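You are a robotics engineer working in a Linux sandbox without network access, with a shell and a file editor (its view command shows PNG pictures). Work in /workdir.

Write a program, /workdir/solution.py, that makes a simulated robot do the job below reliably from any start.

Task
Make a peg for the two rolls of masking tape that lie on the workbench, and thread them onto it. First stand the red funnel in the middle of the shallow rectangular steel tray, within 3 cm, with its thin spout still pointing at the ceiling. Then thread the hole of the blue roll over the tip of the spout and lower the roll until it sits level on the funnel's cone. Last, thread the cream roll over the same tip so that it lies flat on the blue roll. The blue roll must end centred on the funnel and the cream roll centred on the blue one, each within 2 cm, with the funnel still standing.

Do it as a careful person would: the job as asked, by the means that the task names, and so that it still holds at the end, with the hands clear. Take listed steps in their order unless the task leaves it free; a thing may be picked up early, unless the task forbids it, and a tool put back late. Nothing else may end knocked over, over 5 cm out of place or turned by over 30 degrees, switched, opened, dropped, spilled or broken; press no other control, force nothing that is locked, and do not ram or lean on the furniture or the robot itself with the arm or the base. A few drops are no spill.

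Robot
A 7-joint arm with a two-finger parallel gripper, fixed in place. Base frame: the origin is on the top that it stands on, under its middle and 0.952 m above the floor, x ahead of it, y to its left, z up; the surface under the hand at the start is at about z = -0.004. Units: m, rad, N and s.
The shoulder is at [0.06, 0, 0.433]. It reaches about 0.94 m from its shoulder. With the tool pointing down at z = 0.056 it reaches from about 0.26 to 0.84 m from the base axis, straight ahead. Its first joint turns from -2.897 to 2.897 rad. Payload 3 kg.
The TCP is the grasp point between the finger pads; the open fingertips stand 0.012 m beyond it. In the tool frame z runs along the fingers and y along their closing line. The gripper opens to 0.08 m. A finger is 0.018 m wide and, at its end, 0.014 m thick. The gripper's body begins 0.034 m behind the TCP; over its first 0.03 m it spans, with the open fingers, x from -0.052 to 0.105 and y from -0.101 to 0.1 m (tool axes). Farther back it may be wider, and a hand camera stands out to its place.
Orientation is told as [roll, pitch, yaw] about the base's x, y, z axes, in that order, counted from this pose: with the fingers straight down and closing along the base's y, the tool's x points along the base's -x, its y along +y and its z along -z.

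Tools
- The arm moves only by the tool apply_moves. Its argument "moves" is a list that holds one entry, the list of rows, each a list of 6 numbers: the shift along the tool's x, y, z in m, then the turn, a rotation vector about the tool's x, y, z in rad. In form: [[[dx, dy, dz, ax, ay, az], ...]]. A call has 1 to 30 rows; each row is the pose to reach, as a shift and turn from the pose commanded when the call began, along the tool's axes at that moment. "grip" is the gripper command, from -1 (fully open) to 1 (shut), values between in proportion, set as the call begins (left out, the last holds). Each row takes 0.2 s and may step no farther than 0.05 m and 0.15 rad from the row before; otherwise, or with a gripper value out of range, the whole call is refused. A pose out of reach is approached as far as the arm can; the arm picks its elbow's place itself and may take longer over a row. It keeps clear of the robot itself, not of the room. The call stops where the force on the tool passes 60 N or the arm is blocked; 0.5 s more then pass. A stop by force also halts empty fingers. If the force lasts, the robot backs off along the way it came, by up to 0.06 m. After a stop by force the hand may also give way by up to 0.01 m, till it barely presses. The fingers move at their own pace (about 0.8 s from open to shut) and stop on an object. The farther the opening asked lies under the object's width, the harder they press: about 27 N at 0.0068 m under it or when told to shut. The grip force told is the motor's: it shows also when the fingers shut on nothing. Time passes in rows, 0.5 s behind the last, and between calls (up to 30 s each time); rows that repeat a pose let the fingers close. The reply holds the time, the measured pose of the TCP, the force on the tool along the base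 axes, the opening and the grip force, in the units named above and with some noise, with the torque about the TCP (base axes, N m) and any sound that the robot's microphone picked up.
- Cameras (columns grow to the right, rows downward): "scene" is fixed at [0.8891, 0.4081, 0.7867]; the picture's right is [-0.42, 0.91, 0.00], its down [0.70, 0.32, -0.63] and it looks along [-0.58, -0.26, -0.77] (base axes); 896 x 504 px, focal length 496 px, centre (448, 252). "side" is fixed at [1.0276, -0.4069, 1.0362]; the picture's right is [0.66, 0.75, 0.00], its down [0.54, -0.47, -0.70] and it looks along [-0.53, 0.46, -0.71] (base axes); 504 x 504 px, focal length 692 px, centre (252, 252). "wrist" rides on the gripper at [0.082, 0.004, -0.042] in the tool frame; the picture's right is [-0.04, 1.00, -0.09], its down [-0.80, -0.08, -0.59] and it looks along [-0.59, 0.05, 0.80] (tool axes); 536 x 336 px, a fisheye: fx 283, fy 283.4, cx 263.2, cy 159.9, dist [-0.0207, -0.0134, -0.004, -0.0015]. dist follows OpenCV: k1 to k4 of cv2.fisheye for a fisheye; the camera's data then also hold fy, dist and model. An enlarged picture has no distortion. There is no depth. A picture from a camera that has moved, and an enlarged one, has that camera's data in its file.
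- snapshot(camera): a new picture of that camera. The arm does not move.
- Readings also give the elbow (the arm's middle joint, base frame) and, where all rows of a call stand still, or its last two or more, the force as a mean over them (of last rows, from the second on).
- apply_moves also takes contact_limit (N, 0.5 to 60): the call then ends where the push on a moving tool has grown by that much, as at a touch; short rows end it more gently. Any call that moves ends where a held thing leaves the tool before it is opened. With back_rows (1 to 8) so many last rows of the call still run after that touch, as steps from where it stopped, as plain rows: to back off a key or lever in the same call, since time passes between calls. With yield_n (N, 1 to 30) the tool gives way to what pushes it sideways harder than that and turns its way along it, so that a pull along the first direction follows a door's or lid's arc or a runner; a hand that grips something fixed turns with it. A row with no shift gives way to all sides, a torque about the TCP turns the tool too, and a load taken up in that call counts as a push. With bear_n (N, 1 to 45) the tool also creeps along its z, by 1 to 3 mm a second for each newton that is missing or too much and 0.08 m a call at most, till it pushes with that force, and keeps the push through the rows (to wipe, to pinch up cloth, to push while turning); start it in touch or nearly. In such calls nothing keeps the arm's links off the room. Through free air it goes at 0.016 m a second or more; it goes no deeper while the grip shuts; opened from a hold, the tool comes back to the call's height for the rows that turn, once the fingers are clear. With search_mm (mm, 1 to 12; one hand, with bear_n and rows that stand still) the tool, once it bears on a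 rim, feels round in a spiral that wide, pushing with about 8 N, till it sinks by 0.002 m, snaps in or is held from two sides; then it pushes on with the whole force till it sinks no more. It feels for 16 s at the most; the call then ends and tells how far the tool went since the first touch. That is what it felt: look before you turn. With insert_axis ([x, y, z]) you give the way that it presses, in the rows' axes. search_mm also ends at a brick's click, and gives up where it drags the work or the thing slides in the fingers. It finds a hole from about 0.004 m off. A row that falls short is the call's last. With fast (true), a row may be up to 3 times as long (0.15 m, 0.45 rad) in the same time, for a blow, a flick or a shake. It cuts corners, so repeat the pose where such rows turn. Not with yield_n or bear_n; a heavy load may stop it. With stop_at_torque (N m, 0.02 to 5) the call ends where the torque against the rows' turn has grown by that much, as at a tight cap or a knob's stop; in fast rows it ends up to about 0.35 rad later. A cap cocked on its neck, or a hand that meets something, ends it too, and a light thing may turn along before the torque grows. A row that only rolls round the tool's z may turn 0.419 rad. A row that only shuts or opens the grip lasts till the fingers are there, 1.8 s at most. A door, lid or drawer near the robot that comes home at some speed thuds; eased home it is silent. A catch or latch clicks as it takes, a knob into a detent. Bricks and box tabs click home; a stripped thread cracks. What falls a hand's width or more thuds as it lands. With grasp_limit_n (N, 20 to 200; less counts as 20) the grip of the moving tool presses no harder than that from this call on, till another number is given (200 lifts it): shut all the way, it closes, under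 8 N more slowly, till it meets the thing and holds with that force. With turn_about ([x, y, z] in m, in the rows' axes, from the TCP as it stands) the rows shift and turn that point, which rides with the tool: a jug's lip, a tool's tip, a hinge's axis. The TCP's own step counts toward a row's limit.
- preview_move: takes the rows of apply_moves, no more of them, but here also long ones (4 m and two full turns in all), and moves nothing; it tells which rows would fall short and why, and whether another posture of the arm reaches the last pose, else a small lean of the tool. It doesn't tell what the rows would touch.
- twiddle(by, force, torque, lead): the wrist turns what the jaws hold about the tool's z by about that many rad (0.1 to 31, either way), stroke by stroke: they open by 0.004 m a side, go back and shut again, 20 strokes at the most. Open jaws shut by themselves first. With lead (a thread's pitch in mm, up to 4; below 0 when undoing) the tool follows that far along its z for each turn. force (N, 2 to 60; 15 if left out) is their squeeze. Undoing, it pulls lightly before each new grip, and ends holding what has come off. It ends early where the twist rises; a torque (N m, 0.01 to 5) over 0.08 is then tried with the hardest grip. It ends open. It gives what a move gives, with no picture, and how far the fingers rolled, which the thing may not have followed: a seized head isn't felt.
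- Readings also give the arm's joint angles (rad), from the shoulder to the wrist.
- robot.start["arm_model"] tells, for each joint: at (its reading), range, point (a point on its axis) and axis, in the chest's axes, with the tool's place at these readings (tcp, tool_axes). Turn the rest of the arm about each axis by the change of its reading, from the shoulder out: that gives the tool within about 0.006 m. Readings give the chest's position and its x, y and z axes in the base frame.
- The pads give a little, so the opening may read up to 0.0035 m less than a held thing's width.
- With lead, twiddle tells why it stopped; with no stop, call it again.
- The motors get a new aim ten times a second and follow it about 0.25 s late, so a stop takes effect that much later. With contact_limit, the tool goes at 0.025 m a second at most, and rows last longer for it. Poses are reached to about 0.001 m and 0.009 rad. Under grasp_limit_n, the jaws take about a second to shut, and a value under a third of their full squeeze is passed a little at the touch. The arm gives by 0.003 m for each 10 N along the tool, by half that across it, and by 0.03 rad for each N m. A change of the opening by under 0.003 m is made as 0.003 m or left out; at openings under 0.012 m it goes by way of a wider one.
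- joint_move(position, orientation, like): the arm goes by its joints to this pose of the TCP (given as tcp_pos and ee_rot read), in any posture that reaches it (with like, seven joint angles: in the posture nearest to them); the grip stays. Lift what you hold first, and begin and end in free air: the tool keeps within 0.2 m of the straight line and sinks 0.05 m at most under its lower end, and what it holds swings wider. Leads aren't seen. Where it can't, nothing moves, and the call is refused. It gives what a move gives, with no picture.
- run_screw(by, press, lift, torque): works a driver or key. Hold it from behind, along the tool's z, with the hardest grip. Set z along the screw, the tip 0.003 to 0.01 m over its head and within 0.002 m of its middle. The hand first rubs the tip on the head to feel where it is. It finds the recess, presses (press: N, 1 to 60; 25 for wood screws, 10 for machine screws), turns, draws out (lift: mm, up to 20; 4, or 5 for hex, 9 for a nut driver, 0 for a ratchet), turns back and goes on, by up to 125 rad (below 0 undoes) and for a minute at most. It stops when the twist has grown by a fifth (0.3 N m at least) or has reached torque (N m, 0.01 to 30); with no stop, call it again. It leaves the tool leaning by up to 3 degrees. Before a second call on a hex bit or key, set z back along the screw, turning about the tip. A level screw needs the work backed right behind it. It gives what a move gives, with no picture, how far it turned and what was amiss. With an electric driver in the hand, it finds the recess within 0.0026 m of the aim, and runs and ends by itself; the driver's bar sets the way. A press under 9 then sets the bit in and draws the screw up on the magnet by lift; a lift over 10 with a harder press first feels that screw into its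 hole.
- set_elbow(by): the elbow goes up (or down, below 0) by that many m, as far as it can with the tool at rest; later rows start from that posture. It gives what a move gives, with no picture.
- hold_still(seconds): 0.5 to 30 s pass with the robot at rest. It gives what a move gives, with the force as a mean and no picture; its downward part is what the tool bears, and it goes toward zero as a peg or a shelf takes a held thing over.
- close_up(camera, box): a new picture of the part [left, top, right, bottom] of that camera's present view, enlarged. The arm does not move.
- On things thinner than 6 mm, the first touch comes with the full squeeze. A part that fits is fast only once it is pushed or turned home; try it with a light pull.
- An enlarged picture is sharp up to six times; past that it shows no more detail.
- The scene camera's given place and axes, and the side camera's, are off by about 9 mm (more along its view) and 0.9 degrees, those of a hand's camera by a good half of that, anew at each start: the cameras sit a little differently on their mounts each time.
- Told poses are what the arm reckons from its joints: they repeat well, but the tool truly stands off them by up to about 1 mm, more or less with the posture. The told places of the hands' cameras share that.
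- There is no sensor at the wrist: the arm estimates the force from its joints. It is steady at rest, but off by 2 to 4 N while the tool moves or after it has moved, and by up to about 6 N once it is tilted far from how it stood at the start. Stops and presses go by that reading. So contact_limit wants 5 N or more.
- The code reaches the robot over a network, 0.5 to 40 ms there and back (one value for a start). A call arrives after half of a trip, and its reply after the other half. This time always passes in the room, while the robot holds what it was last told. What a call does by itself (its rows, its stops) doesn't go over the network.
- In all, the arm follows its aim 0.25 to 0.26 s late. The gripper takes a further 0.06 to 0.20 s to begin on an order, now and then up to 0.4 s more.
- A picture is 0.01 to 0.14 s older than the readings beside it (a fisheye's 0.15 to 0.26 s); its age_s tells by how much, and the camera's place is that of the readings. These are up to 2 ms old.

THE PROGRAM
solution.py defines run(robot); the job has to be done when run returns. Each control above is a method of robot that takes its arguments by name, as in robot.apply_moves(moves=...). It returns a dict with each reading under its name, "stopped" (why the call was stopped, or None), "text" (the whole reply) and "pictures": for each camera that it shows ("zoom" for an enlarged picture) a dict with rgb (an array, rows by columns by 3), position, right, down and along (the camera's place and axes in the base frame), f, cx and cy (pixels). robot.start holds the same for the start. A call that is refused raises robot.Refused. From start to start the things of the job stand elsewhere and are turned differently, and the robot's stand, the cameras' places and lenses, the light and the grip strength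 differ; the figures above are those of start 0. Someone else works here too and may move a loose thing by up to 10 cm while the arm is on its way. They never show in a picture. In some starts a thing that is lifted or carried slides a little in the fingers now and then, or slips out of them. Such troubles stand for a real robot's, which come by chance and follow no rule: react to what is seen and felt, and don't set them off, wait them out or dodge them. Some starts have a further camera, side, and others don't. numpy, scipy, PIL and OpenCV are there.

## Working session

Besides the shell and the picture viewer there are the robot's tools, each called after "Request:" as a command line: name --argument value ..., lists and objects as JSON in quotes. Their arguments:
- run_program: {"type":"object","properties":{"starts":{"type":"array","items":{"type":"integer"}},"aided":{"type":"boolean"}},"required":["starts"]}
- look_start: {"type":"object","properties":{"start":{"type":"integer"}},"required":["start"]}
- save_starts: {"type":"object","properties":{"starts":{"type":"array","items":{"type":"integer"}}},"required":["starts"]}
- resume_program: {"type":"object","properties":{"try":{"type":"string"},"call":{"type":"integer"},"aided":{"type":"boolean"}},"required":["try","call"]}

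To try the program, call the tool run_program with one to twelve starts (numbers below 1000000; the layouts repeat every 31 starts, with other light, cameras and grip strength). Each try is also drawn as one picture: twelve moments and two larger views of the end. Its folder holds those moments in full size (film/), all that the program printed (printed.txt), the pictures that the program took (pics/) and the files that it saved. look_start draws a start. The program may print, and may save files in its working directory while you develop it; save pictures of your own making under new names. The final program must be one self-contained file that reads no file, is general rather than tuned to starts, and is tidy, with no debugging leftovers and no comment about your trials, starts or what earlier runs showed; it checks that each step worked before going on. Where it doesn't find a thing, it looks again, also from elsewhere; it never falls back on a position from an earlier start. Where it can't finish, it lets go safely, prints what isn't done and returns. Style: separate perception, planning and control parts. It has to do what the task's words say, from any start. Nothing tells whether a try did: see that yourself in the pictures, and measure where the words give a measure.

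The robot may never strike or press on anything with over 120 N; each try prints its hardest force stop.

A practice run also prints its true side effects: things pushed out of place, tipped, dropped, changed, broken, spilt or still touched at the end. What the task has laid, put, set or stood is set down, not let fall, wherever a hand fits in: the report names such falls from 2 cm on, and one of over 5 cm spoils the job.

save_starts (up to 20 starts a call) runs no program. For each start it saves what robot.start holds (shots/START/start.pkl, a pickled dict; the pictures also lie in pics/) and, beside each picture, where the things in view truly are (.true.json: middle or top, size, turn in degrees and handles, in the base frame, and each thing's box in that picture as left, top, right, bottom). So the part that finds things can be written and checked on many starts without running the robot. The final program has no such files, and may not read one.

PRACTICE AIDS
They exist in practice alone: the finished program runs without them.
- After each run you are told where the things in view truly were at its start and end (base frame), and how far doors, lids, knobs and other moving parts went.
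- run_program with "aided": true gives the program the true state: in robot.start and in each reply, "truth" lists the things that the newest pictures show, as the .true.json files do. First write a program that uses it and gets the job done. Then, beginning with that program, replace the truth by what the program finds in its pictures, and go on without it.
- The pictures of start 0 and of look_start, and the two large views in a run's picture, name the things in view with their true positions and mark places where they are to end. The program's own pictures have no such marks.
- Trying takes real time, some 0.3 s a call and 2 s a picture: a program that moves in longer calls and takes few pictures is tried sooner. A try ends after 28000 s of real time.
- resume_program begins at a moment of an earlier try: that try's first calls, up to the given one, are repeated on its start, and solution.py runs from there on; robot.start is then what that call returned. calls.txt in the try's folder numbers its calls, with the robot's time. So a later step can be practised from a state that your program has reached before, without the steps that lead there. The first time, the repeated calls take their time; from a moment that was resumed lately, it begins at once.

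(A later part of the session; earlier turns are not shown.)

Request:
run_program --starts '[51,52,53,54,55,56,57,58,59,60,61]'

```text
start 51: the program ran to its end; ended at 299 s after 237 calls; force stops 0; side effects: none; picture: runs/030_start51/film.png
truly, at the start (base frame, m): funnel middle [0.637, 0.522, 0.058], turned -65.0 degrees; drip tray top [0.497, 0.378, -0.002], turned 54.0 degrees; masking tape middle [0.238, 0.311, 0.006], turned 32.0 degrees; masking tape middle [0.148, 0.139, 0.006], turned -59.0 degrees; steel drip tray middle [0.497, 0.378, 0.003], turned 54.0 degrees
truly, at the end (base frame, m): funnel middle [0.495, 0.372, 0.062], turned -115.0 degrees; drip tray top [0.497, 0.378, -0.002], turned 54.0 degrees; masking tape middle [0.499, 0.381, 0.044], turned 34.0 degrees; masking tape middle [0.499, 0.38, 0.07], turned -74.0 degrees; steel drip tray middle [0.497, 0.378, 0.003], turned 54.0 degrees
truly, parts that move: oil can trigger turns from 0 (shut) to 12 (open) degrees: -0 at the start, -0 to -0 on the way, -0 at the end; pump outlet turns from 0 (shut) to 4 (open) degrees: -0 at the start, -0 to -0 on the way, -0 at the end
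Done: both rolls are on the funnel.

start 52: the program ran to its end; ended at 241 s after 193 calls; force stops 0; side effects: none; picture: runs/030_start52/film.png
truly, at the start (base frame, m): funnel middle [0.752, 0.452, 0.064], turned 17.0 degrees; drip tray top [0.606, 0.238, 0.003], turned 12.0 degrees; masking tape middle [0.314, 0.105, 0.012], turned 9.0 degrees; masking tape middle [0.425, -0.044, 0.012], turned -168.0 degrees; steel drip tray middle [0.606, 0.238, 0.008], turned 12.0 degrees; yellow spout middle [0.25, 0.399, 0.004], turned 11.0 degrees
truly, at the end (base frame, m): funnel middle [0.604, 0.233, 0.069], turned 25.0 degrees; drip tray top [0.606, 0.238, 0.003], turned 12.0 degrees; masking tape middle [0.595, 0.228, 0.052], turned 4.0 degrees; masking tape middle [0.595, 0.231, 0.078], turned -165.0 degrees; steel drip tray middle [0.606, 0.238, 0.008], turned 12.0 degrees
truly, parts that move: oil can trigger turns from 0 (shut) to 12 (open) degrees: -0 at the start, -0 to -0 on the way, -0 at the end
Done: both rolls are on the funnel.

start 53: the program ran to its end; ended at 380 s after 304 calls; force stops 0; side effects: none; picture: runs/030_start53/film.png
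truly, at the start (base frame, m): funnel middle [0.192, -0.18, 0.066], turned 9.0 degrees; drip tray top [0.41, -0.316, 0.004], turned -155.0 degrees; masking tape middle [0.512, -0.522, 0.013], turned 137.0 degrees; masking tape middle [0.737, -0.534, 0.013], turned 106.0 degrees; steel drip tray middle [0.41, -0.316, 0.009], turned -155.0 degrees
truly, at the end (base frame, m): funnel middle [0.417, -0.322, 0.07], turned 9.0 degrees; drip tray top [0.41, -0.316, 0.004], turned -155.0 degrees; masking tape middle [0.407, -0.324, 0.052], turned 129.0 degrees; masking tape middle [0.408, -0.325, 0.078], turned 53.0 degrees; steel drip tray middle [0.41, -0.316, 0.009], turned -155.0 degrees
truly, parts that move: oil can trigger turns from 0 (shut) to 12 (open) degrees: -0 at the start, -0 to -0 on the way, -0 at the end; bench scale tare button slides from 0 (shut) to 2 (open) mm: -0 at the start, -0 to -0 on the way, -0 at the end
blue: stopped in row 5: the held thing left the tool; the commanded pose is now the measured one
cream: stopped in row 9: the held thing left the tool; the commanded pose is now the measured one
Done: both rolls are on the funnel.

start 54: the program ran to its end; ended at 281 s after 226 calls; force stops 0; side effects: none; picture: runs/030_start54/film.png
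truly, at the start (base frame, m): funnel middle [0.129, -0.227, 0.058], turned -175.0 degrees; drip tray top [0.354, -0.317, -0.005], turned -129.0 degrees; masking tape middle [0.512, -0.562, 0.004], turned 170.0 degrees; masking tape middle [0.683, -0.491, 0.004], turned 110.0 degrees; steel drip tray middle [0.354, -0.317, 0.001], turned -129.0 degrees
truly, at the end (base frame, m): funnel middle [0.352, -0.325, 0.062], turned -148.0 degrees; drip tray top [0.354, -0.317, -0.005], turned -129.0 degrees; masking tape middle [0.361, -0.319, 0.045], turned 175.0 degrees; masking tape middle [0.361, -0.318, 0.071], turned 69.0 degrees; steel drip tray middle [0.354, -0.317, 0.001], turned -129.0 degrees
cream: stopped in row 5: the held thing left the tool; the commanded pose is now the measured one
Done: both rolls are on the funnel.

start 55: the program ran to its end; ended at 243 s after 193 calls; force stops 0; side effects: none; picture: runs/030_start55/film.png
truly, at the start (base frame, m): funnel middle [0.785, 0.482, 0.057], turned -46.0 degrees; drip tray top [0.739, 0.192, -0.005], turned -111.0 degrees; masking tape middle [0.266, 0.013, 0.004], turned -140.0 degrees; masking tape middle [0.425, 0.104, 0.004], turned 24.0 degrees; yellow oil can middle [0.248, 0.428, 0.023], turned 147.0 degrees; yellow spout middle [0.285, 0.362, -0.003], turned 6.0 degrees; jointing paste tube middle [0.377, 0.435, 0.005], turned 23.0 degrees; oil can trigger middle [0.236, 0.495, 0.046], turned to -0.0 degrees (shut 0.0, open 12.0); black pump head middle [0.244, 0.46, 0.018], turned 147.0 degrees; red screwdriver middle [0.323, 0.463, -0.002], turned -151.0 degrees; oily rag middle [0.31, 0.483, -0.006], its own corners [[0.304, 0.288, -0.008], [0.551, 0.487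, -0.008], [0.214, 0.675, -0.008], [0.1, 0.404, -0.008]], 100% lying open; metal bottle cap middle [0.185, 0.334, -0.001], turned 42.0 degrees; pump outlet middle [0.23, 0.527, 0.026], turned to -0.0 degrees (shut 0.0, open 4.0); cotton bud middle [0.163, 0.454, -0.005], turned -22.0 degrees; thinnest hex key middle [0.332, 0.581, -0.005], turned 126.0 degrees; crumpled tissue middle [0.422, 0.604, 0.0], its own corners [[0.419, 0.563, -0.007], [0.445, 0.592, -0.007], [0.441, 0.653, -0.007], [0.392, 0.589, -0.007]], 91% lying open
truly, at the end (base frame, m): funnel middle [0.734, 0.179, 0.061], turned -101.0 degrees; drip tray top [0.739, 0.192, -0.005], turned -111.0 degrees; masking tape middle [0.736, 0.19, 0.042], turned -71.0 degrees; masking tape middle [0.735, 0.188, 0.069], turned 43.0 degrees; steel drip tray middle [0.739, 0.192, 0.001], turned -111.0 degrees
truly, parts that move: oil can trigger turns from 0 (shut) to 12 (open) degrees: -0 at the start, -0 to -0 on the way, -0 at the end; pump outlet turns from 0 (shut) to 4 (open) degrees: -0 at the start, -0 to -0 on the way, -0 at the end
Done: both rolls are on the funnel.

start 56: the program ran to its end; ended at 248 s after 194 calls; force stops 0; side effects: none; picture: runs/030_start56/film.png
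truly, at the start (base frame, m): funnel middle [0.644, 0.438, 0.057], turned 83.0 degrees; drip tray top [0.518, 0.184, -0.004], turned 37.0 degrees; masking tape middle [0.277, 0.056, 0.005], turned 155.0 degrees; masking tape middle [0.186, -0.249, 0.005], turned 17.0 degrees; lid middle [0.371, -0.107, 0.163], turned -65.0 degrees; penetrating oil can middle [0.371, -0.107, 0.083], turned -65.0 degrees
truly, at the end (base frame, m): funnel middle [0.529, 0.184, 0.061], turned 49.0 degrees; drip tray top [0.518, 0.184, -0.004], turned 37.0 degrees; masking tape middle [0.522, 0.176, 0.043], turned 169.0 degrees; masking tape middle [0.52, 0.175, 0.069], turned 16.0 degrees; lid middle [0.371, -0.107, 0.163], turned -65.0 degrees; penetrating oil can middle [0.371, -0.107, 0.083], turned -65.0 degrees; steel drip tray middle [0.518, 0.184, 0.001], turned 37.0 degrees
truly, parts that move: oil can trigger turns from 0 (shut) to 12 (open) degrees: -0 at the start, -0 to -0 on the way, -0 at the end; bench scale tare button slides from 0 (shut) to 2 (open) mm: -0 at the start, -0 to -0 on the way, -0 at the end
Done: both rolls are on the funnel.

start 57: the program ran to its end; ended at 286 s after 220 calls; force stops 0; side effects: none; picture: runs/030_start57/film.png
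truly, at the start (base frame, m): funnel middle [0.161, 0.81, 0.058], turned -34.0 degrees; drip tray top [0.202, 0.517, -0.003], turned -6.0 degrees; masking tape middle [0.28, 0.272, 0.006], turned 156.0 degrees; masking tape middle [0.297, 0.078, 0.006], turned -22.0 degrees; steel drip tray middle [0.202, 0.517, 0.002], turned -6.0 degrees; lid middle [0.319, -0.094, 0.234], turned -11.0 degrees
truly, at the end (base frame, m): funnel middle [0.199, 0.511, 0.063], turned -170.0 degrees; drip tray top [0.202, 0.517, -0.003], turned -6.0 degrees; masking tape middle [0.21, 0.514, 0.044], turned 161.0 degrees; masking tape middle [0.207, 0.522, 0.07], turned -50.0 degrees; steel drip tray middle [0.202, 0.517, 0.002], turned -6.0 degrees
truly, parts that move: bench scale tare button slides from 0 (shut) to 2 (open) mm: -0 at the start, -0 to -0 on the way, -0 at the end
funnel: it is no longer where it was
Done: both rolls are on the funnel.

start 58: the program ran to its end; ended at 284 s after 223 calls; force stops 0; side effects: none; picture: runs/030_start58/film.png
truly, at the start (base frame, m): funnel middle [0.889, -0.045, 0.058], turned -64.0 degrees; drip tray top [0.575, -0.119, -0.003], turned 178.0 degrees; masking tape middle [0.264, 0.092, 0.006], turned -96.0 degrees; masking tape middle [0.398, 0.079, 0.006], turned 73.0 degrees; lid middle [0.324, -0.064, 0.223], turned -167.0 degrees; deionised water bottle middle [0.324, -0.064, 0.111], turned -167.0 degrees; green bottle cap middle [0.745, 0.089, 0.157], turned 52.0 degrees; machine oil bottle middle [0.745, 0.089, 0.078], turned 52.0 degrees; steel drip tray middle [0.575, -0.119, 0.002], turned 178.0 degrees
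truly, at the end (base frame, m): funnel middle [0.575, -0.122, 0.062], turned -169.0 degrees; drip tray top [0.576, -0.119, -0.003], turned 178.0 degrees; masking tape middle [0.585, -0.12, 0.046], turned -66.0 degrees; masking tape middle [0.586, -0.12, 0.072], turned 102.0 degrees; green bottle cap middle [0.745, 0.089, 0.157], turned 52.0 degrees; machine oil bottle middle [0.745, 0.089, 0.078], turned 52.0 degrees; lid middle [0.324, -0.064, 0.223], turned -167.0 degrees; steel drip tray middle [0.576, -0.119, 0.002], turned 178.0 degrees
truly, parts that move: oil can trigger turns from 0 (shut) to 12 (open) degrees: -0 at the start, -0 to -0 on the way, -0 at the end
funnel: it is no longer where it was
Done: both rolls are on the funnel.

start 59: the program ran to its end; ended at 376 s after 298 calls; force stops 0; side effects: none; picture: runs/030_start59/film.png
truly, at the start (base frame, m): funnel middle [0.608, -0.621, 0.064], turned -49.0 degrees; drip tray top [0.408, -0.381, 0.004], turned -7.0 degrees; masking tape middle [0.257, -0.105, 0.013], turned 51.0 degrees; masking tape middle [0.094, -0.175, 0.013], turned 150.0 degrees; steel drip tray middle [0.408, -0.381, 0.009], turned -7.0 degrees; jointing paste tube middle [0.599, -0.159, 0.013], turned -68.0 degrees
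truly, at the end (base frame, m): funnel middle [0.41, -0.389, 0.068], turned -10.0 degrees; drip tray top [0.408, -0.381, 0.004], turned -7.0 degrees; masking tape middle [0.4, -0.388, 0.05], turned 50.0 degrees; masking tape middle [0.4, -0.388, 0.076], turned 134.0 degrees; steel drip tray middle [0.408, -0.381, 0.009], turned -7.0 degrees
truly, parts that move: oil can trigger turns from 0 (shut) to 12 (open) degrees: -0 at the start, -0 to -0 on the way, -0 at the end; pump outlet turns from 0 (shut) to 4 (open) degrees: -0 at the start, -0 to -0 on the way, -0 at the end
funnel: it is no longer where it was
cream: stopped in row 7: the held thing left the tool; the commanded pose is now the measured one
Done: both rolls are on the funnel.

start 60: the program ran to its end; ended at 239 s after 193 calls; force stops 0; side effects: none; picture: runs/030_start60/film.png
truly, at the start (base frame, m): funnel middle [0.609, 0.501, 0.06], turned 30.0 degrees; drip tray top [0.487, 0.278, 0.003], turned 103.0 degrees; masking tape middle [0.425, 0.063, 0.011], turned -122.0 degrees; masking tape middle [0.292, -0.029, 0.011], turned -162.0 degrees; steel drip tray middle [0.487, 0.278, 0.008], turned 103.0 degrees
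truly, at the end (base frame, m): funnel middle [0.493, 0.283, 0.064], turned 88.0 degrees; drip tray top [0.487, 0.277, 0.003], turned 103.0 degrees; masking tape middle [0.493, 0.273, 0.047], turned -122.0 degrees; masking tape middle [0.491, 0.272, 0.071], turned -162.0 degrees; steel drip tray middle [0.487, 0.277, 0.008], turned 103.0 degrees
truly, parts that move: oil can trigger turns from 0 (shut) to 12 (open) degrees: -0 at the start, -0 to -0 on the way, -0 at the end; bench scale tare button slides from 0 (shut) to 2 (open) mm: -0 at the start, -0 to -0 on the way, -0 at the end
Done: both rolls are on the funnel.

start 61: the program ran to its end; ended at 319 s after 244 calls; force stops 0; side effects: none; picture: runs/030_start61/film.png
truly, at the start (base frame, m): funnel middle [0.707, 0.536, 0.059], turned -86.0 degrees; drip tray top [0.518, 0.343, -0.003], turned 67.0 degrees; masking tape middle [0.258, 0.337, 0.006], turned 42.0 degrees; masking tape middle [0.247, 0.154, 0.006], turned -36.0 degrees; yellow oil can middle [0.06, 0.586, 0.025], turned 147.0 degrees; yellow spout middle [0.096, 0.519, -0.001], turned 5.0 degrees; metal bottle cap middle [-0.005, 0.494, 0.001], turned 40.0 degrees; oil can trigger middle [0.05, 0.654, 0.047], turned to -0.0 degrees (shut 0.0, open 12.0); jointing paste tube middle [0.19, 0.59, 0.007], turned 22.0 degrees; black pump head middle [0.057, 0.618, 0.02], turned 147.0 degrees; oily rag middle [0.124, 0.64, -0.005], its own corners [[0.113, 0.444, -0.006], [0.366, 0.637, -0.006], [0.033, 0.835, -0.006], [-0.089, 0.566, -0.006]], 100% lying open; red screwdriver middle [0.137, 0.619, 0.0], turned -139.0 degrees; pump outlet middle [0.045, 0.686, 0.028], turned to -0.0 degrees (shut 0.0, open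 4.0); cotton bud middle [-0.024, 0.615, -0.003], turned -36.0 degrees; acetone bottle middle [-0.181, 0.489, 0.04], turned 33.0 degrees; black can grip middle [-0.177, 0.378, -0.001], turned 46.0 degrees
truly, at the end (base frame, m): funnel middle [0.515, 0.338, 0.063], turned -107.0 degrees; drip tray top [0.518, 0.343, -0.003], turned 67.0 degrees; masking tape middle [0.518, 0.348, 0.044], turned 13.0 degrees; masking tape middle [0.516, 0.347, 0.071], turned -37.0 degrees; steel drip tray middle [0.518, 0.343, 0.002], turned 67.0 degrees
truly, parts that move: oil can trigger turns from 0 (shut) to 12 (open) degrees: -0 at the start, -0 to -0 on the way, -0 at the end; pump outlet turns from 0 (shut) to 4 (open) degrees: -0 at the start, -0 to -0 on the way, -0 at the end
Done: both rolls are on the funnel.
```

```bash
cd /workdir; cat > dev/ends.py <<'E'
import sys,glob,cv2,numpy as np
T=[]
for d in sorted(glob.glob(f'/workdir/runs/{sys.argv[1]}_*')):
    im=cv2.imread(sorted(glob.glob(d+'/pics/*_wrist.png'))[-1])
    c=cv2.resize(im[60:220,170:360],None,fx=2,fy=2,interpolation=cv2.INTER_CUBIC); cv2.putText(c,d.split('start')[1],(5,25),0,0.8,(0,255,255),2); T.append(c)
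while len(T)%4: T.append(0*T[0])
cv2.imwrite('/tmp/ends.png',np.vstack([np.hstack(T[i:i+4]) for i in range(0,len(T),4)]))
E
python3 dev/ends.py 030; cat runs/030_start61/calls.txt | grep -n "grip" | cut -c1-140 | head -40
```

```text
(no output)
```

View /tmp/ends.png

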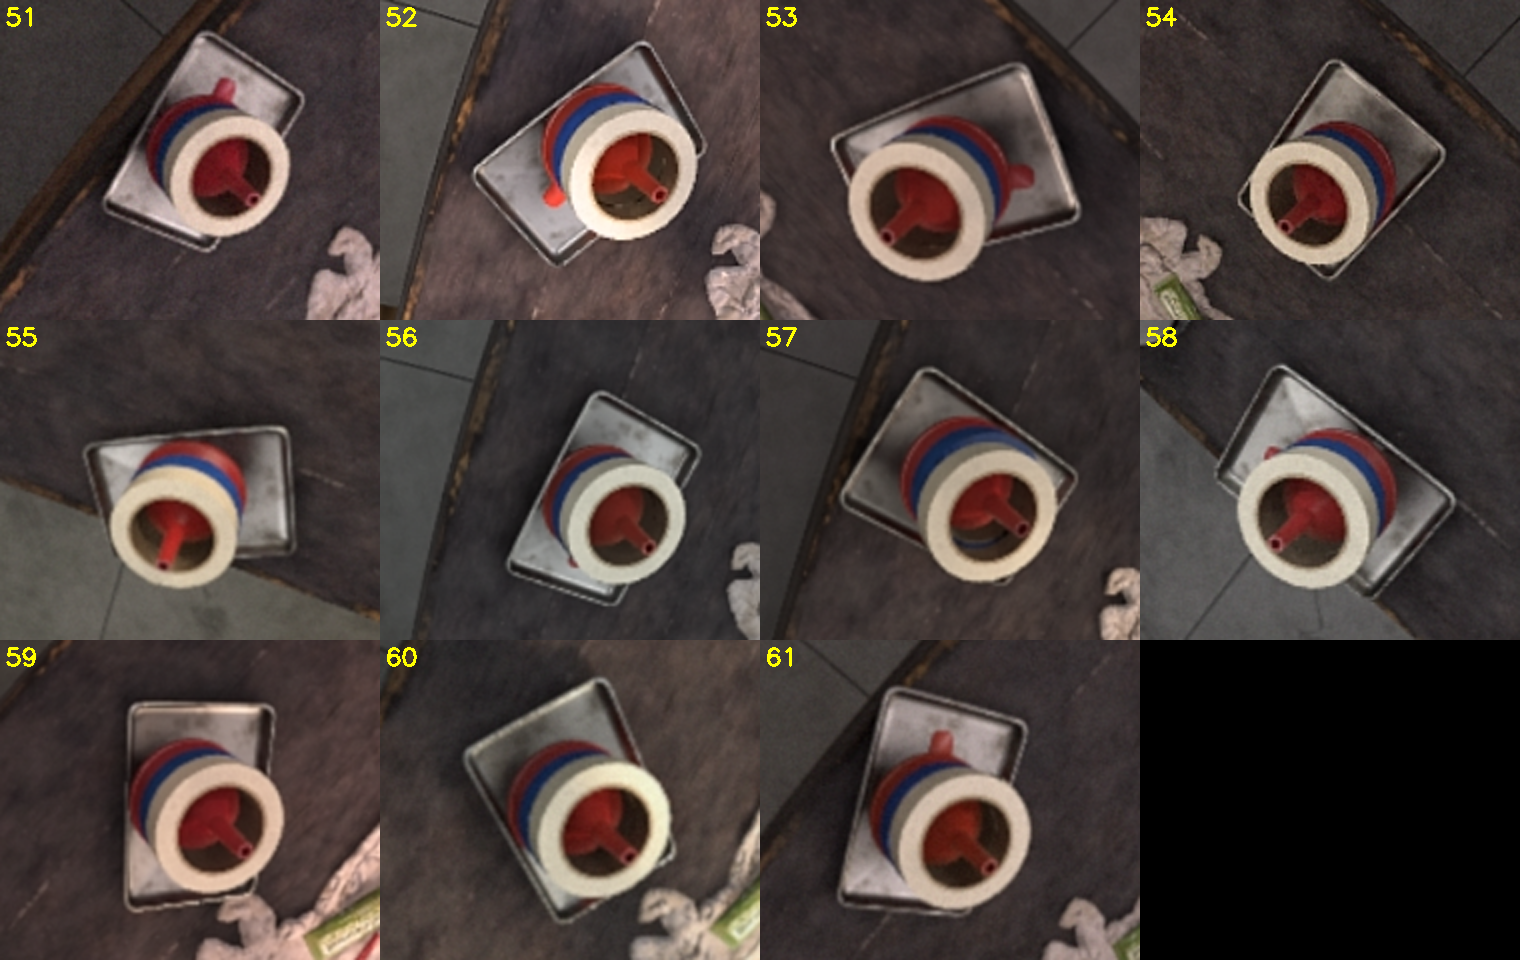

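Request:
run_program --starts '[124,125,126,127,128,129,130,131,132,133]'

```text
start 124: the program ran to its end; ended at 691 s after 548 calls; force stops 0; side effects: masking tape on the floor; masking tape was dropped, not set down; picture: runs/031_start124/film.png
truly, at the start (base frame, m): funnel middle [0.686, 0.172, 0.063], turned -80.0 degrees; drip tray top [0.498, 0.072, 0.0], turned -59.0 degrees; masking tape middle [0.229, 0.119, 0.009], turned -140.0 degrees; masking tape middle [0.197, -0.059, 0.009], turned -84.0 degrees; steel drip tray middle [0.498, 0.072, 0.005], turned -59.0 degrees; jointing paste tube middle [0.42, 0.422, 0.01], turned -11.0 degrees; green bottle cap middle [0.895, 0.053, 0.169], turned -140.0 degrees; cross-head screwdriver middle [0.683, 0.5, 0.007], turned 116.0 degrees; red screwdriver middle [0.392, 0.477, 0.003], turned 171.0 degrees; measuring beaker middle [0.849, 0.304, 0.024], turned 7.0 degrees; yellow spout middle [0.301, 0.415, 0.002], turned -28.0 degrees; machine oil bottle middle [0.895, 0.053, 0.085], turned -140.0 degrees
truly, at the end (base frame, m): funnel middle [0.501, 0.063, 0.067], turned -74.0 degrees; drip tray top [0.498, 0.072, 0.0], turned -59.0 degrees; masking tape middle [0.497, 0.072, 0.048], turned -135.0 degrees; yellow oil can middle [0.307, 0.492, 0.028], turned 110.0 degrees; metal bottle cap middle [0.2, 0.45, 0.004], turned 7.0 degrees; yellow spout middle [0.301, 0.415, 0.002], turned -28.0 degrees; oil can trigger middle [0.337, 0.555, 0.051], turned to -0.0 degrees (shut 0.0, open 12.0); black pump head middle [0.323, 0.521, 0.023], turned 111.0 degrees
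truly, parts that move: oil can trigger turns from 0 (shut) to 12 (open) degrees: -0 at the start, -0 to -0 on the way, -0 at the end; pump outlet turns from 0 (shut) to 4 (open) degrees: -0 at the start, -0 to -0 on the way, -0 at the end; socket case latch turns from 0 (shut) to 80 (open) degrees: 0 at the start, 0 to 0 on the way, 0 at the end; socket case lid turns from 0 (shut) to 112 (open) degrees: -0 at the start, -0 to -0 on the way, -0 at the end
cream: stopped in row 11: the held thing left the tool; the commanded pose is now the measured one
cream: there is no clear way to take it
cream: there is no clear way to take it
cream: there is no clear way to take it
Stopped: there is no clear way to take it
Not done: laying the cream roll on the blue one

start 125: the program ran to its end; ended at 309 s after 240 calls; force stops 0; side effects: none; picture: runs/031_start125/film.png
truly, at the start (base frame, m): funnel middle [0.638, 0.519, 0.059], turned -168.0 degrees; drip tray top [0.557, 0.207, 0.0], turned -123.0 degrees; masking tape middle [0.465, 0.337, 0.009], turned -123.0 degrees; masking tape middle [0.314, -0.046, 0.009], turned -42.0 degrees; jointing paste tube middle [0.268, 0.477, 0.01], turned 32.0 degrees; oil can trigger middle [0.127, 0.513, 0.048], turned to -0.0 degrees (shut 0.0, open 12.0); yellow oil can middle [0.147, 0.452, 0.027], turned 159.0 degrees; red screwdriver middle [0.213, 0.496, 0.003], turned -127.0 degrees; black pump head middle [0.139, 0.481, 0.022], turned 159.0 degrees; oily rag middle [0.198, 0.513, -0.001], its own corners [[0.221, 0.329, -0.003], [0.424, 0.552, -0.003], [0.079, 0.68, -0.003], [0.012, 0.408, -0.003]], 100% lying open; pump outlet middle [0.116, 0.543, 0.03], turned to -0.0 degrees (shut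 0.0, open 4.0); yellow spout middle [0.192, 0.396, 0.002], turned 15.0 degrees; crumpled tissue middle [0.285, 0.643, 0.005], its own corners [[0.289, 0.604, -0.002], [0.309, 0.635, -0.002], [0.296, 0.692, -0.002], [0.26, 0.625, -0.001]], 91% lying open; thinnest hex key middle [0.204, 0.608, 0.0], turned 137.0 degrees; thickest hex key middle [0.282, 0.645, 0.0], turned 146.0 degrees; metal bottle cap middle [0.103, 0.355, 0.004], turned 51.0 degrees
truly, at the end (base frame, m): funnel middle [0.544, 0.199, 0.063], turned -137.0 degrees; drip tray top [0.557, 0.207, 0.0], turned -123.0 degrees; masking tape middle [0.552, 0.206, 0.045], turned -137.0 degrees; masking tape middle [0.552, 0.206, 0.07], turned -39.0 degrees; steel drip tray middle [0.557, 0.207, 0.005], turned -123.0 degrees
truly, parts that move: oil can trigger turns from 0 (shut) to 12 (open) degrees: -0 at the start, -0 to -0 on the way, -0 at the end; pump outlet turns from 0 (shut) to 4 (open) degrees: -0 at the start, -0 to -0 on the way, -0 at the end; bench scale tare button slides from 0 (shut) to 2 (open) mm: -0 at the start, -0 to -0 on the way, -0 at the end
blue: stopped in row 7: the held thing left the tool; the commanded pose is now the measured one
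Done: both rolls are on the funnel.

start 126: the program ran to its end; ended at 377 s after 295 calls; force stops 0; side effects: none; picture: runs/031_start126/film.png
truly, at the start (base frame, m): funnel middle [0.651, -0.469, 0.051], turned -162.0 degrees; drip tray top [0.417, -0.306, -0.006], turned -78.0 degrees; masking tape middle [0.258, -0.066, 0.003], turned 54.0 degrees; masking tape middle [0.174, -0.163, 0.003], turned -19.0 degrees; lid middle [0.278, 0.159, 0.216], turned -6.0 degrees; jointing paste tube middle [0.546, -0.024, 0.003], turned -58.0 degrees; yellow oil can middle [0.523, 0.093, 0.02], turned 70.0 degrees; oil can trigger middle [0.582, 0.112, 0.041], turned to -0.0 degrees (shut 0.0, open 12.0); yellow spout middle [0.468, 0.05, -0.004], turned -75.0 degrees; red screwdriver middle [0.565, 0.028, -0.003], turned 140.0 degrees; black pump head middle [0.551, 0.101, 0.015], turned 70.0 degrees; oily rag middle [0.581, 0.043, -0.007], its own corners [[0.403, 0.022, -0.009], [0.617, -0.176, -0.009], [0.744, 0.157, -0.009], [0.481, 0.224, -0.009]], 100% lying open; pump outlet middle [0.611, 0.123, 0.023], turned to -0.0 degrees (shut 0.0, open 4.0); deionised water bottle middle [0.278, 0.159, 0.107], turned -6.0 degrees; metal bottle cap middle [0.429, 0.137, -0.002], turned -40.0 degrees; crumpled tissue middle [0.707, -0.042, -0.002], its own corners [[0.669, -0.045, -0.008], [0.699, -0.065, -0.008], [0.754, -0.053, -0.008], [0.689, -0.017, -0.008]], 91% lying open
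truly, at the end (base frame, m): funnel middle [0.41, -0.324, 0.055], turned -95.0 degrees; drip tray top [0.417, -0.306, -0.006], turned -78.0 degrees; masking tape middle [0.411, -0.314, 0.038], turned 55.0 degrees; masking tape middle [0.414, -0.317, 0.062], turned -6.0 degrees; green bottle cap middle [0.806, -0.331, 0.14], turned 177.0 degrees; steel drip tray middle [0.417, -0.306, -0.001], turned -78.0 degrees; machine oil bottle middle [0.806, -0.331, 0.068], turned 177.0 degrees; jointing paste tube middle [0.546, -0.024, 0.003], turned -58.0 degrees; measuring beaker middle [0.724, -0.356, 0.015], turned -2.0 degrees; cross-head screwdriver middle [0.771, -0.144, 0.001], turned 88.0 degrees
truly, parts that move: oil can trigger turns from 0 (shut) to 12 (open) degrees: -0 at the start, -0 to -0 on the way, -0 at the end; pump outlet turns from 0 (shut) to 4 (open) degrees: -0 at the start, -0 to -0 on the way, -0 at the end; vice jaw slides from 0 (shut) to 77 (open) mm: 0 at the start, 0 to 0 on the way, 0 at the end
funnel: it is no longer where it was
blue: stopped in row 5: the held thing left the tool; the commanded pose is now the measured one
Done: both rolls are on the funnel.

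start 127: the program ran to its end; ended at 249 s after 194 calls; force stops 0; side effects: none; picture: runs/031_start127/film.png
truly, at the start (base frame, m): funnel middle [0.796, 0.418, 0.059], turned 63.0 degrees; drip tray top [0.694, 0.157, -0.004], turned 36.0 degrees; masking tape middle [0.23, -0.155, 0.005], turned -121.0 degrees; masking tape middle [0.339, 0.097, 0.005], turned -67.0 degrees; jointing paste tube middle [0.328, 0.409, 0.006], turned 21.0 degrees; yellow oil can middle [0.195, 0.408, 0.025], turned 143.0 degrees; red screwdriver middle [0.275, 0.44, -0.001], turned -153.0 degrees; oil can trigger middle [0.187, 0.478, 0.048], turned to -0.0 degrees (shut 0.0, open 12.0); yellow spout middle [0.231, 0.339, -0.002], turned 3.0 degrees; black pump head middle [0.193, 0.441, 0.019], turned 143.0 degrees; oily rag middle [0.262, 0.462, -0.006], its own corners [[0.246, 0.262, -0.007], [0.509, 0.454, -0.007], [0.173, 0.663, -0.007], [0.043, 0.391, -0.007]], 100% lying open; pump outlet middle [0.182, 0.511, 0.028], turned to -0.0 degrees (shut 0.0, open 4.0); crumpled tissue middle [0.383, 0.58, 0.001], its own corners [[0.378, 0.538, -0.006], [0.406, 0.567, -0.006], [0.405, 0.629, -0.007], [0.352, 0.567, -0.006]], 91% lying open; metal bottle cap middle [0.127, 0.315, 0.001], turned 39.0 degrees; thinnest hex key middle [0.289, 0.561, -0.004], turned 115.0 degrees; thickest hex key middle [0.38, 0.583, -0.004], turned 135.0 degrees
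truly, at the end (base frame, m): funnel middle [0.696, 0.16, 0.064], turned 45.0 degrees; drip tray top [0.694, 0.157, -0.004], turned 36.0 degrees; masking tape middle [0.688, 0.152, 0.045], turned -75.0 degrees; masking tape middle [0.686, 0.151, 0.071], turned -51.0 degrees; green bottle cap middle [0.518, -0.005, 0.169], turned -138.0 degrees; steel drip tray middle [0.694, 0.157, 0.002], turned 36.0 degrees
truly, parts that move: oil can trigger turns from 0 (shut) to 12 (open) degrees: -0 at the start, -0 to -0 on the way, -0 at the end; pump outlet turns from 0 (shut) to 4 (open) degrees: -0 at the start, -0 to -0 on the way, -0 at the end; bench scale tare button slides from 0 (shut) to 2 (open) mm: -0 at the start, -0 to -0 on the way, -0 at the end
Done: both rolls are on the funnel.

start 128: the program ran to its end; ended at 436 s after 389 calls; force stops 0; side effects: none; picture: runs/031_start128/film.png
truly, at the start (base frame, m): funnel middle [0.268, -0.029, 0.064], turned -132.0 degrees; drip tray top [0.537, 0.087, 0.001], turned -149.0 degrees; masking tape middle [0.787, -0.059, 0.01], turned 116.0 degrees; masking tape middle [0.948, 0.014, 0.01], turned -2.0 degrees; jointing paste tube middle [0.485, -0.316, 0.011], turned 164.0 degrees; red screwdriver middle [0.509, -0.373, 0.003], turned -10.0 degrees; crumpled tissue middle [0.339, -0.42, 0.006], its own corners [[0.369, -0.389, -0.001], [0.329, -0.395, -0.001], [0.292, -0.445, -0.002], [0.372, -0.428, -0.001]], 91% lying open; measuring beaker middle [0.194, -0.174, 0.023], turned -141.0 degrees; thickest hex key middle [0.34, -0.424, 0.001], turned -82.0 degrees; oily rag middle [0.506, -0.397, -0.001], its own corners [[0.639, -0.247, -0.002], [0.314, -0.243, -0.002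], [0.457, -0.612, -0.002], [0.724, -0.472, -0.002]], 100% lying open; oil can trigger middle [0.557, -0.455, 0.053], turned to -0.0 degrees (shut 0.0, open 12.0); black cover plate middle [0.268, -0.419, -0.003], turned -178.0 degrees; thinnest hex key middle [0.426, -0.46, 0.0], turned -107.0 degrees; yellow oil can middle [0.592, -0.395, 0.029], turned -74.0 degrees; black pump head middle [0.574, -0.423, 0.024], turned -74.0 degrees; yellow spout middle [0.605, -0.318, 0.003], turned 147.0 degrees
truly, at the end (base frame, m): funnel middle [0.537, 0.08, 0.068], turned -137.0 degrees; drip tray top [0.537, 0.087, 0.001], turned -149.0 degrees; masking tape middle [0.545, 0.089, 0.05], turned 134.0 degrees; masking tape middle [1.036, -0.012, 0.01], turned -3.0 degrees; green bottle cap middle [0.805, 0.125, 0.161], turned 116.0 degrees; lid middle [0.946, -0.217, 0.212], turned 158.0 degrees; machine oil bottle middle [0.805, 0.125, 0.082], turned 116.0 degrees; steel drip tray middle [0.537, 0.087, 0.006], turned -149.0 degrees
truly, parts that move: oil can trigger turns from 0 (shut) to 12 (open) degrees: -0 at the start, -0 to -0 on the way, -0 at the end
cream: it is no longer where it was
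cream: there is no clear way to take it
cream: there is no clear way to take it
cream: there is no clear way to take it
Stopped: there is no clear way to take it
Not done: laying the cream roll on the blue one

start 129: the program ran to its end; ended at 276 s after 228 calls; force stops 0; side effects: none; picture: runs/031_start129/film.png
truly, at the start (base frame, m): funnel middle [0.824, -0.019, 0.062], turned 98.0 degrees; drip tray top [0.584, -0.063, 0.001], turned -73.0 degrees; masking tape middle [0.251, 0.092, 0.01], turned 131.0 degrees; masking tape middle [0.241, -0.104, 0.01], turned 164.0 degrees; oil can trigger middle [0.485, 0.449, 0.051], turned to -0.0 degrees (shut 0.0, open 12.0); yellow oil can middle [0.444, 0.395, 0.029], turned 102.0 degrees; black pump head middle [0.464, 0.419, 0.024], turned 102.0 degrees; pump outlet middle [0.503, 0.476, 0.032], turned to -0.0 degrees (shut 0.0, open 4.0); yellow spout middle [0.423, 0.322, 0.003], turned -40.0 degrees; jointing paste tube middle [0.538, 0.306, 0.011], turned -23.0 degrees; metal bottle cap middle [0.334, 0.375, 0.006], turned -5.0 degrees; oily rag middle [0.527, 0.387, -0.001], its own corners [[0.382, 0.257, -0.002], [0.696, 0.217, -0.002], [0.599, 0.589, -0.002], [0.325, 0.484, -0.002]], 100% lying open; cotton bud middle [0.404, 0.473, 0.001], turned -80.0 degrees; red screwdriver middle [0.521, 0.364, 0.004], turned 167.0 degrees; thinnest hex key middle [0.612, 0.439, 0.001], turned 76.0 degrees; socket case latch middle [0.376, 0.607, 0.011], turned to 0.0 degrees (shut 0.0, open 80.0)
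truly, at the end (base frame, m): funnel middle [0.591, -0.066, 0.067], turned 98.0 degrees; drip tray top [0.584, -0.063, 0.001], turned -73.0 degrees; masking tape middle [0.592, -0.076, 0.048], turned 128.0 degrees; masking tape middle [0.59, -0.079, 0.074], turned 148.0 degrees; steel drip tray middle [0.584, -0.063, 0.006], turned -73.0 degrees
truly, parts that move: oil can trigger turns from 0 (shut) to 12 (open) degrees: -0 at the start, -0 to -0 on the way, -0 at the end; pump outlet turns from 0 (shut) to 4 (open) degrees: -0 at the start, -0 to -0 on the way, -0 at the end; socket case latch turns from 0 (shut) to 80 (open) degrees: 0 at the start, 0 to 0 on the way, 0 at the end; pump rod slides from 0 (shut) to 3 (open) mm: -0 at the start, -0 to -0 on the way, -0 at the end
funnel: it is no longer where it was
Done: both rolls are on the funnel.

start 130: the program ran to its end; ended at 278 s after 221 calls; force stops 0; side effects: none; picture: runs/031_start130/film.png
truly, at the start (base frame, m): funnel middle [0.563, 0.664, 0.058], turned 157.0 degrees; drip tray top [0.466, 0.452, -0.005], turned 29.0 degrees; masking tape middle [0.175, 0.33, 0.005], turned -7.0 degrees; masking tape middle [0.258, 0.131, 0.005], turned -127.0 degrees
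truly, at the end (base frame, m): funnel middle [0.457, 0.443, 0.063], turned -163.0 degrees; drip tray top [0.466, 0.452, -0.005], turned 29.0 degrees; masking tape middle [0.468, 0.446, 0.044], turned -13.0 degrees; masking tape middle [0.467, 0.443, 0.07], turned -143.0 degrees; steel drip tray middle [0.466, 0.452, 0.001], turned 29.0 degrees
truly, parts that move: oil can trigger turns from 0 (shut) to 12 (open) degrees: -0 at the start, -0 to -0 on the way, -0 at the end; pump outlet turns from 0 (shut) to 4 (open) degrees: -0 at the start, -0 to -0 on the way, -0 at the end
Done: both rolls are on the funnel.

start 131: the program ran to its end; ended at 245 s after 199 calls; force stops 0; side effects: none; picture: runs/031_start131/film.png
truly, at the start (base frame, m): funnel middle [0.072, -0.836, 0.049], turned -159.0 degrees; drip tray top [0.041, -0.511, -0.006], turned 34.0 degrees; masking tape middle [0.101, -0.21, 0.002], turned -28.0 degrees; masking tape middle [-0.059, -0.206, 0.002], turned -119.0 degrees; jointing paste tube middle [0.324, -0.426, 0.003], turned -108.0 degrees; yellow oil can middle [0.396, -0.336, 0.019], turned 21.0 degrees; yellow spout middle [0.33, -0.322, -0.004], turned -125.0 degrees; red screwdriver middle [0.374, -0.407, -0.003], turned 79.0 degrees; oil can trigger middle [0.448, -0.369, 0.039], turned to -0.0 degrees (shut 0.0, open 12.0); black pump head middle [0.42, -0.353, 0.015], turned 21.0 degrees; lid middle [0.27, -0.115, 0.123], turned -57.0 degrees; oily rag middle [0.395, -0.41, -0.007], its own corners [[0.27, -0.291, -0.009], [0.255, -0.572, -0.009], [0.58, -0.461, -0.009], [0.468, -0.224, -0.008]], 100% lying open; pump outlet middle [0.473, -0.383, 0.022], turned to -0.0 degrees (shut 0.0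, open 4.0); metal bottle cap middle [0.371, -0.24, -0.002], turned -90.0 degrees; crumpled tissue middle [0.409, -0.556, -0.002], its own corners [[0.383, -0.53, -0.008], [0.387, -0.564, -0.007], [0.43, -0.598, -0.008], [0.417, -0.528, -0.007]], 91% lying open; thinnest hex key middle [0.447, -0.483, -0.006], turned -5.0 degrees
truly, at the end (base frame, m): funnel middle [0.027, -0.518, 0.053], turned -141.0 degrees; drip tray top [0.041, -0.511, -0.006], turned 34.0 degrees; masking tape middle [0.034, -0.512, 0.036], turned 9.0 degrees; masking tape middle [0.033, -0.512, 0.06], turned -136.0 degrees; cross-head screwdriver middle [0.318, -0.67, 0.001], turned 27.0 degrees; jointing paste tube middle [0.324, -0.426, 0.003], turned -108.0 degrees; steel drip tray middle [0.041, -0.511, -0.001], turned 34.0 degrees; crumpled tissue middle [0.409, -0.556, -0.002], its own corners [[0.383, -0.53, -0.008], [0.387, -0.564, -0.007], [0.43, -0.598, -0.008], [0.417, -0.528, -0.007]], 91% lying open; red screwdriver middle [0.374, -0.407, -0.003], turned 79.0 degrees; thickest hex key middle [0.413, -0.556, -0.006], turned 2.0 degrees
truly, parts that move: oil can trigger turns from 0 (shut) to 12 (open) degrees: -0 at the start, -0 to -0 on the way, -0 at the end; pump outlet turns from 0 (shut) to 4 (open) degrees: -0 at the start, -0 to -0 on the way, -0 at the end; vice jaw slides from 0 (shut) to 75 (open) mm: 0 at the start, 0 to 0 on the way, 0 at the end; vice screw bar turns from 0 (shut) to 200 (open) degrees: 0 at the start, 0 to 0 on the way, 0 at the end
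Done: both rolls are on the funnel.

start 132: the program ran to its end; ended at 313 s after 251 calls; force stops 0; side effects: none; picture: runs/031_start132/film.png
truly, at the start (base frame, m): funnel middle [0.61, 0.414, 0.053], turned -138.0 degrees; drip tray top [0.483, 0.179, -0.003], turned -14.0 degrees; masking tape middle [0.302, 0.066, 0.005], turned 167.0 degrees; masking tape middle [0.416, -0.033, 0.005], turned -103.0 degrees; lid middle [0.25, -0.144, 0.201], turned -112.0 degrees; steel drip tray middle [0.483, 0.179, 0.002], turned -14.0 degrees; motor oil bottle middle [0.25, -0.144, 0.101], turned -112.0 degrees
truly, at the end (base frame, m): funnel middle [0.481, 0.177, 0.057], turned 177.0 degrees; drip tray top [0.483, 0.179, -0.003], turned -14.0 degrees; masking tape middle [0.491, 0.177, 0.042], turned -163.0 degrees; masking tape middle [0.491, 0.179, 0.066], turned -86.0 degrees; lid middle [0.25, -0.144, 0.201], turned -112.0 degrees; steel drip tray middle [0.483, 0.179, 0.002], turned -14.0 degrees
truly, parts that move: oil can trigger turns from 0 (shut) to 12 (open) degrees: -0 at the start, -0 to -0 on the way, -0 at the end; pump rod slides from 0 (shut) to 3 (open) mm: -0 at the start, -0 to -0 on the way, -0 at the end
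blue: stopped in row 5: the held thing left the tool; the commanded pose is now the measured one
Done: both rolls are on the funnel.

start 133: the program ran to its end; ended at 333 s after 263 calls; force stops 0; side effects: none; picture: runs/031_start133/film.png
truly, at the start (base frame, m): funnel middle [0.57, -0.671, 0.064], turned -88.0 degrees; drip tray top [0.286, -0.555, 0.002], turned -173.0 degrees; masking tape middle [0.193, -0.324, 0.011], turned 169.0 degrees; masking tape middle [0.018, -0.435, 0.011], turned 138.0 degrees; lid middle [-0.16, -0.279, 0.153], turned 177.0 degrees; penetrating oil can middle [-0.16, -0.279, 0.08], turned 177.0 degrees
truly, at the end (base frame, m): funnel middle [0.3, -0.559, 0.068], turned -11.0 degrees; drip tray top [0.286, -0.555, 0.002], turned -173.0 degrees; masking tape middle [0.29, -0.557, 0.05], turned 169.0 degrees; masking tape middle [0.29, -0.558, 0.076], turned 126.0 degrees; steel drip tray middle [0.286, -0.555, 0.007], turned -173.0 degrees
funnel: it is no longer where it was
Done: both rolls are on the funnel.
```

View /workdir/runs/030_start61/film.png

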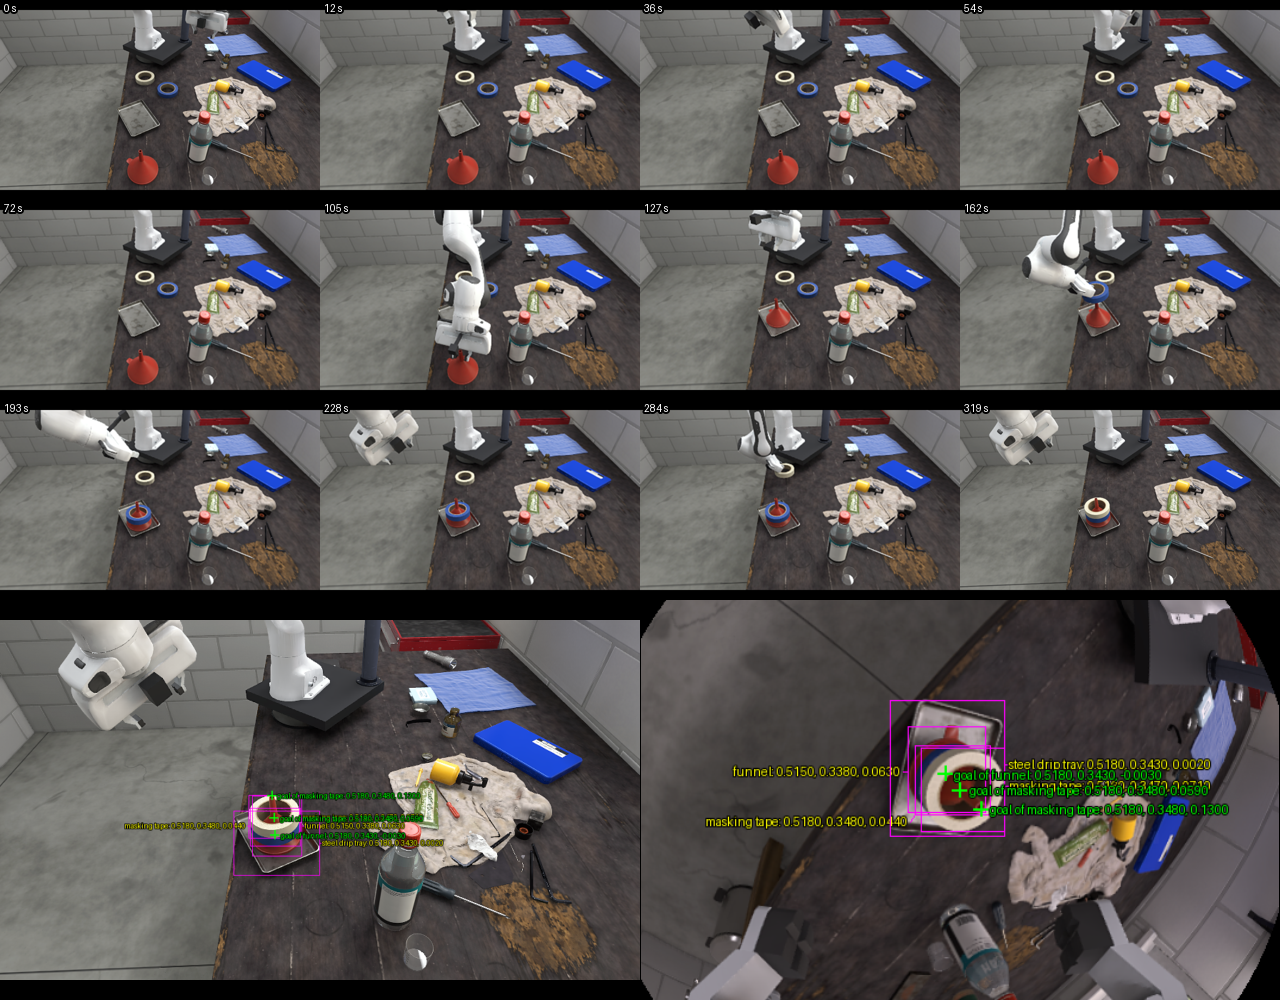

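View /workdir/runs/031_start124/film.png

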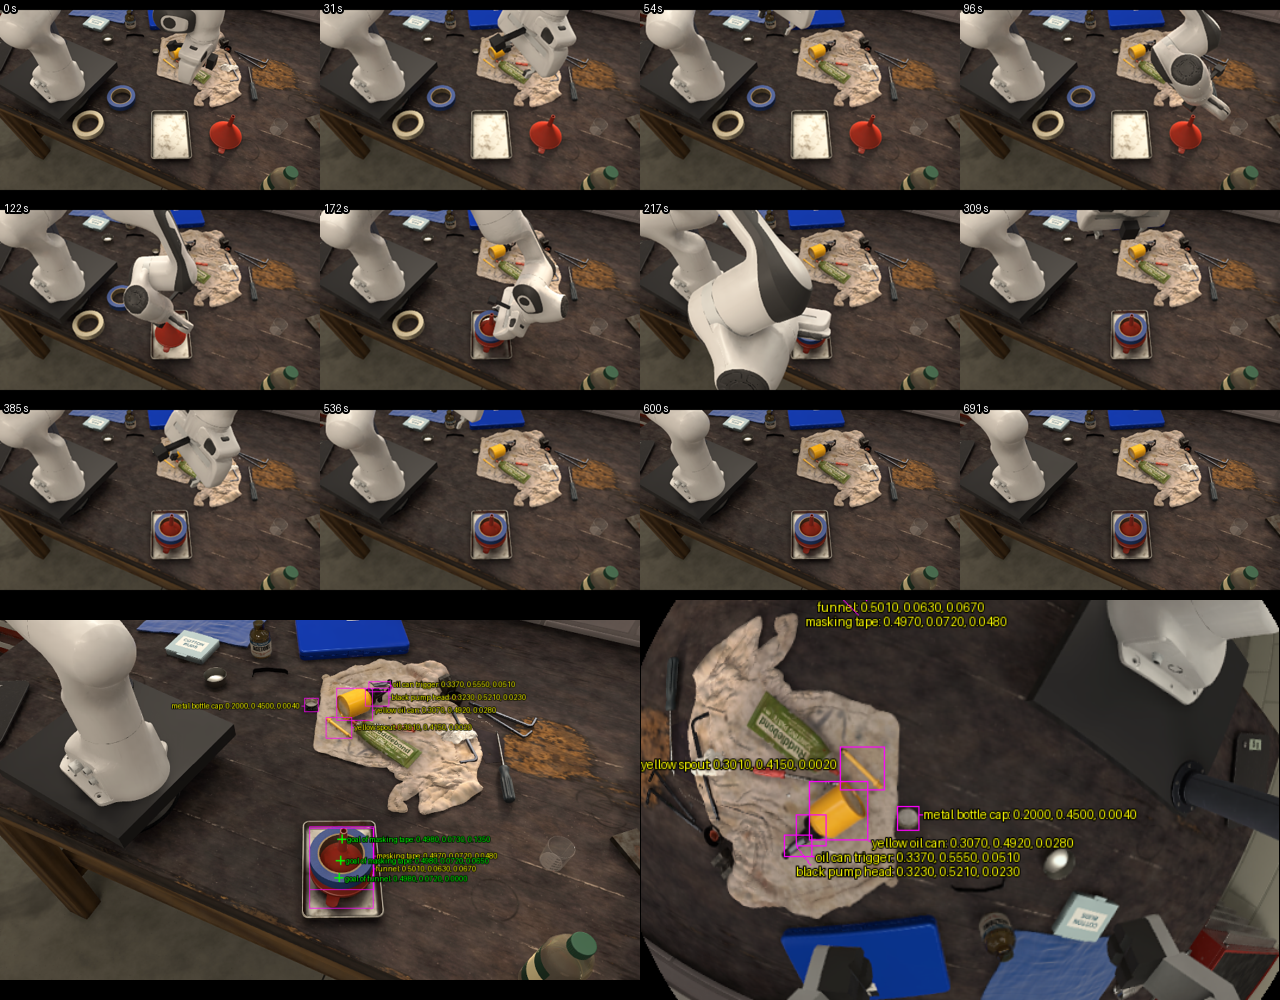

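```bash
cd /workdir; sed -n 150,185p runs/031_start124/calls.txt | cut -c1-200; ls runs/031_start124/pics | grep png | tr '\n' ' ' | cut -c1-1200
```

```text
150 180.7 s joint_move
151 181.8 s apply_moves
152 182.8 s hold_still
153 182.9 s snapshot
154 186.8 s joint_move
155 188.0 s apply_moves
156 189.0 s hold_still
157 189.1 s snapshot
158 192.8 s joint_move
159 194.0 s apply_moves
160 196.3 s apply_moves
161 197.4 s hold_still
162 197.4 s snapshot
163 198.6 s apply_moves
164 200.5 s apply_moves
165 201.6 s hold_still
166 201.6 s snapshot
167 204.6 s apply_moves
168 205.8 s apply_moves
169 208.1 s apply_moves
170 209.1 s hold_still
171 209.2 s snapshot
172 209.3 s preview_move
173 211.8 s apply_moves
174 213.2 s apply_moves
175 214.9 s apply_moves
176 217.3 s apply_moves
177 218.4 s apply_moves
178 220.7 s joint_move
179 221.8 s apply_moves
180 222.8 s hold_still
181 222.9 s snapshot
182 226.9 s joint_move
183 228.0 s apply_moves
184 229.0 s hold_still
185 229.1 s snapshot
000_scene.png 000_side.png 000_wrist.png 002_scene.png 003_side.png 007_wrist.png 011_wrist.png 014_wrist.png 019_wrist.png 022_wrist.png 026_wrist.png 031_wrist.png 035_wrist.png 039_wrist.png 044_wrist.png 047_wrist.png 051_wrist.png 055_wrist.png 059_wrist.png 062_wrist.png 067_wrist.png 070_wrist.png 074_wrist.png 079_wrist.png 082_wrist.png 085_wrist.png 091_wrist.png 095_wrist.png 098_wrist.png 104_wrist.png 109_wrist.png 115_wrist.png 120_wrist.png 124_wrist.png 137_wrist.png 142_wrist.png 148_wrist.png 152_wrist.png 158_wrist.png 162_wrist.png 167_wrist.png 179_wrist.png 183_wrist.png 189_wrist.png 193_wrist.png 199_wrist.png 210_wrist.png 215_wrist.png 219_wrist.png 223_wrist.png 224_scene.png 225_side.png 229_wrist.png 233_wrist.png 238_wrist.png 242_wrist.png 246_wrist.png 251_wrist.png 255_wrist.png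 259_wrist.png 264_wrist.png 268_wrist.png 272_wrist.png 277_wrist.png 281_wrist.png 285_wrist.png 290_wrist.png 294_wrist.png 298_wrist.png 303_wrist.png 307_wrist.png 310_wrist.png 313_wrist.png 318_wrist.png 321_wrist.png 324_wrist.png 328_wrist.png 331_wrist.png 335_wrist.png 340_wrist.png 343_wrist.png 346_wrist.png 350_wrist.png 353_wrist.png 356_wrist.png 361_wrist.png
```

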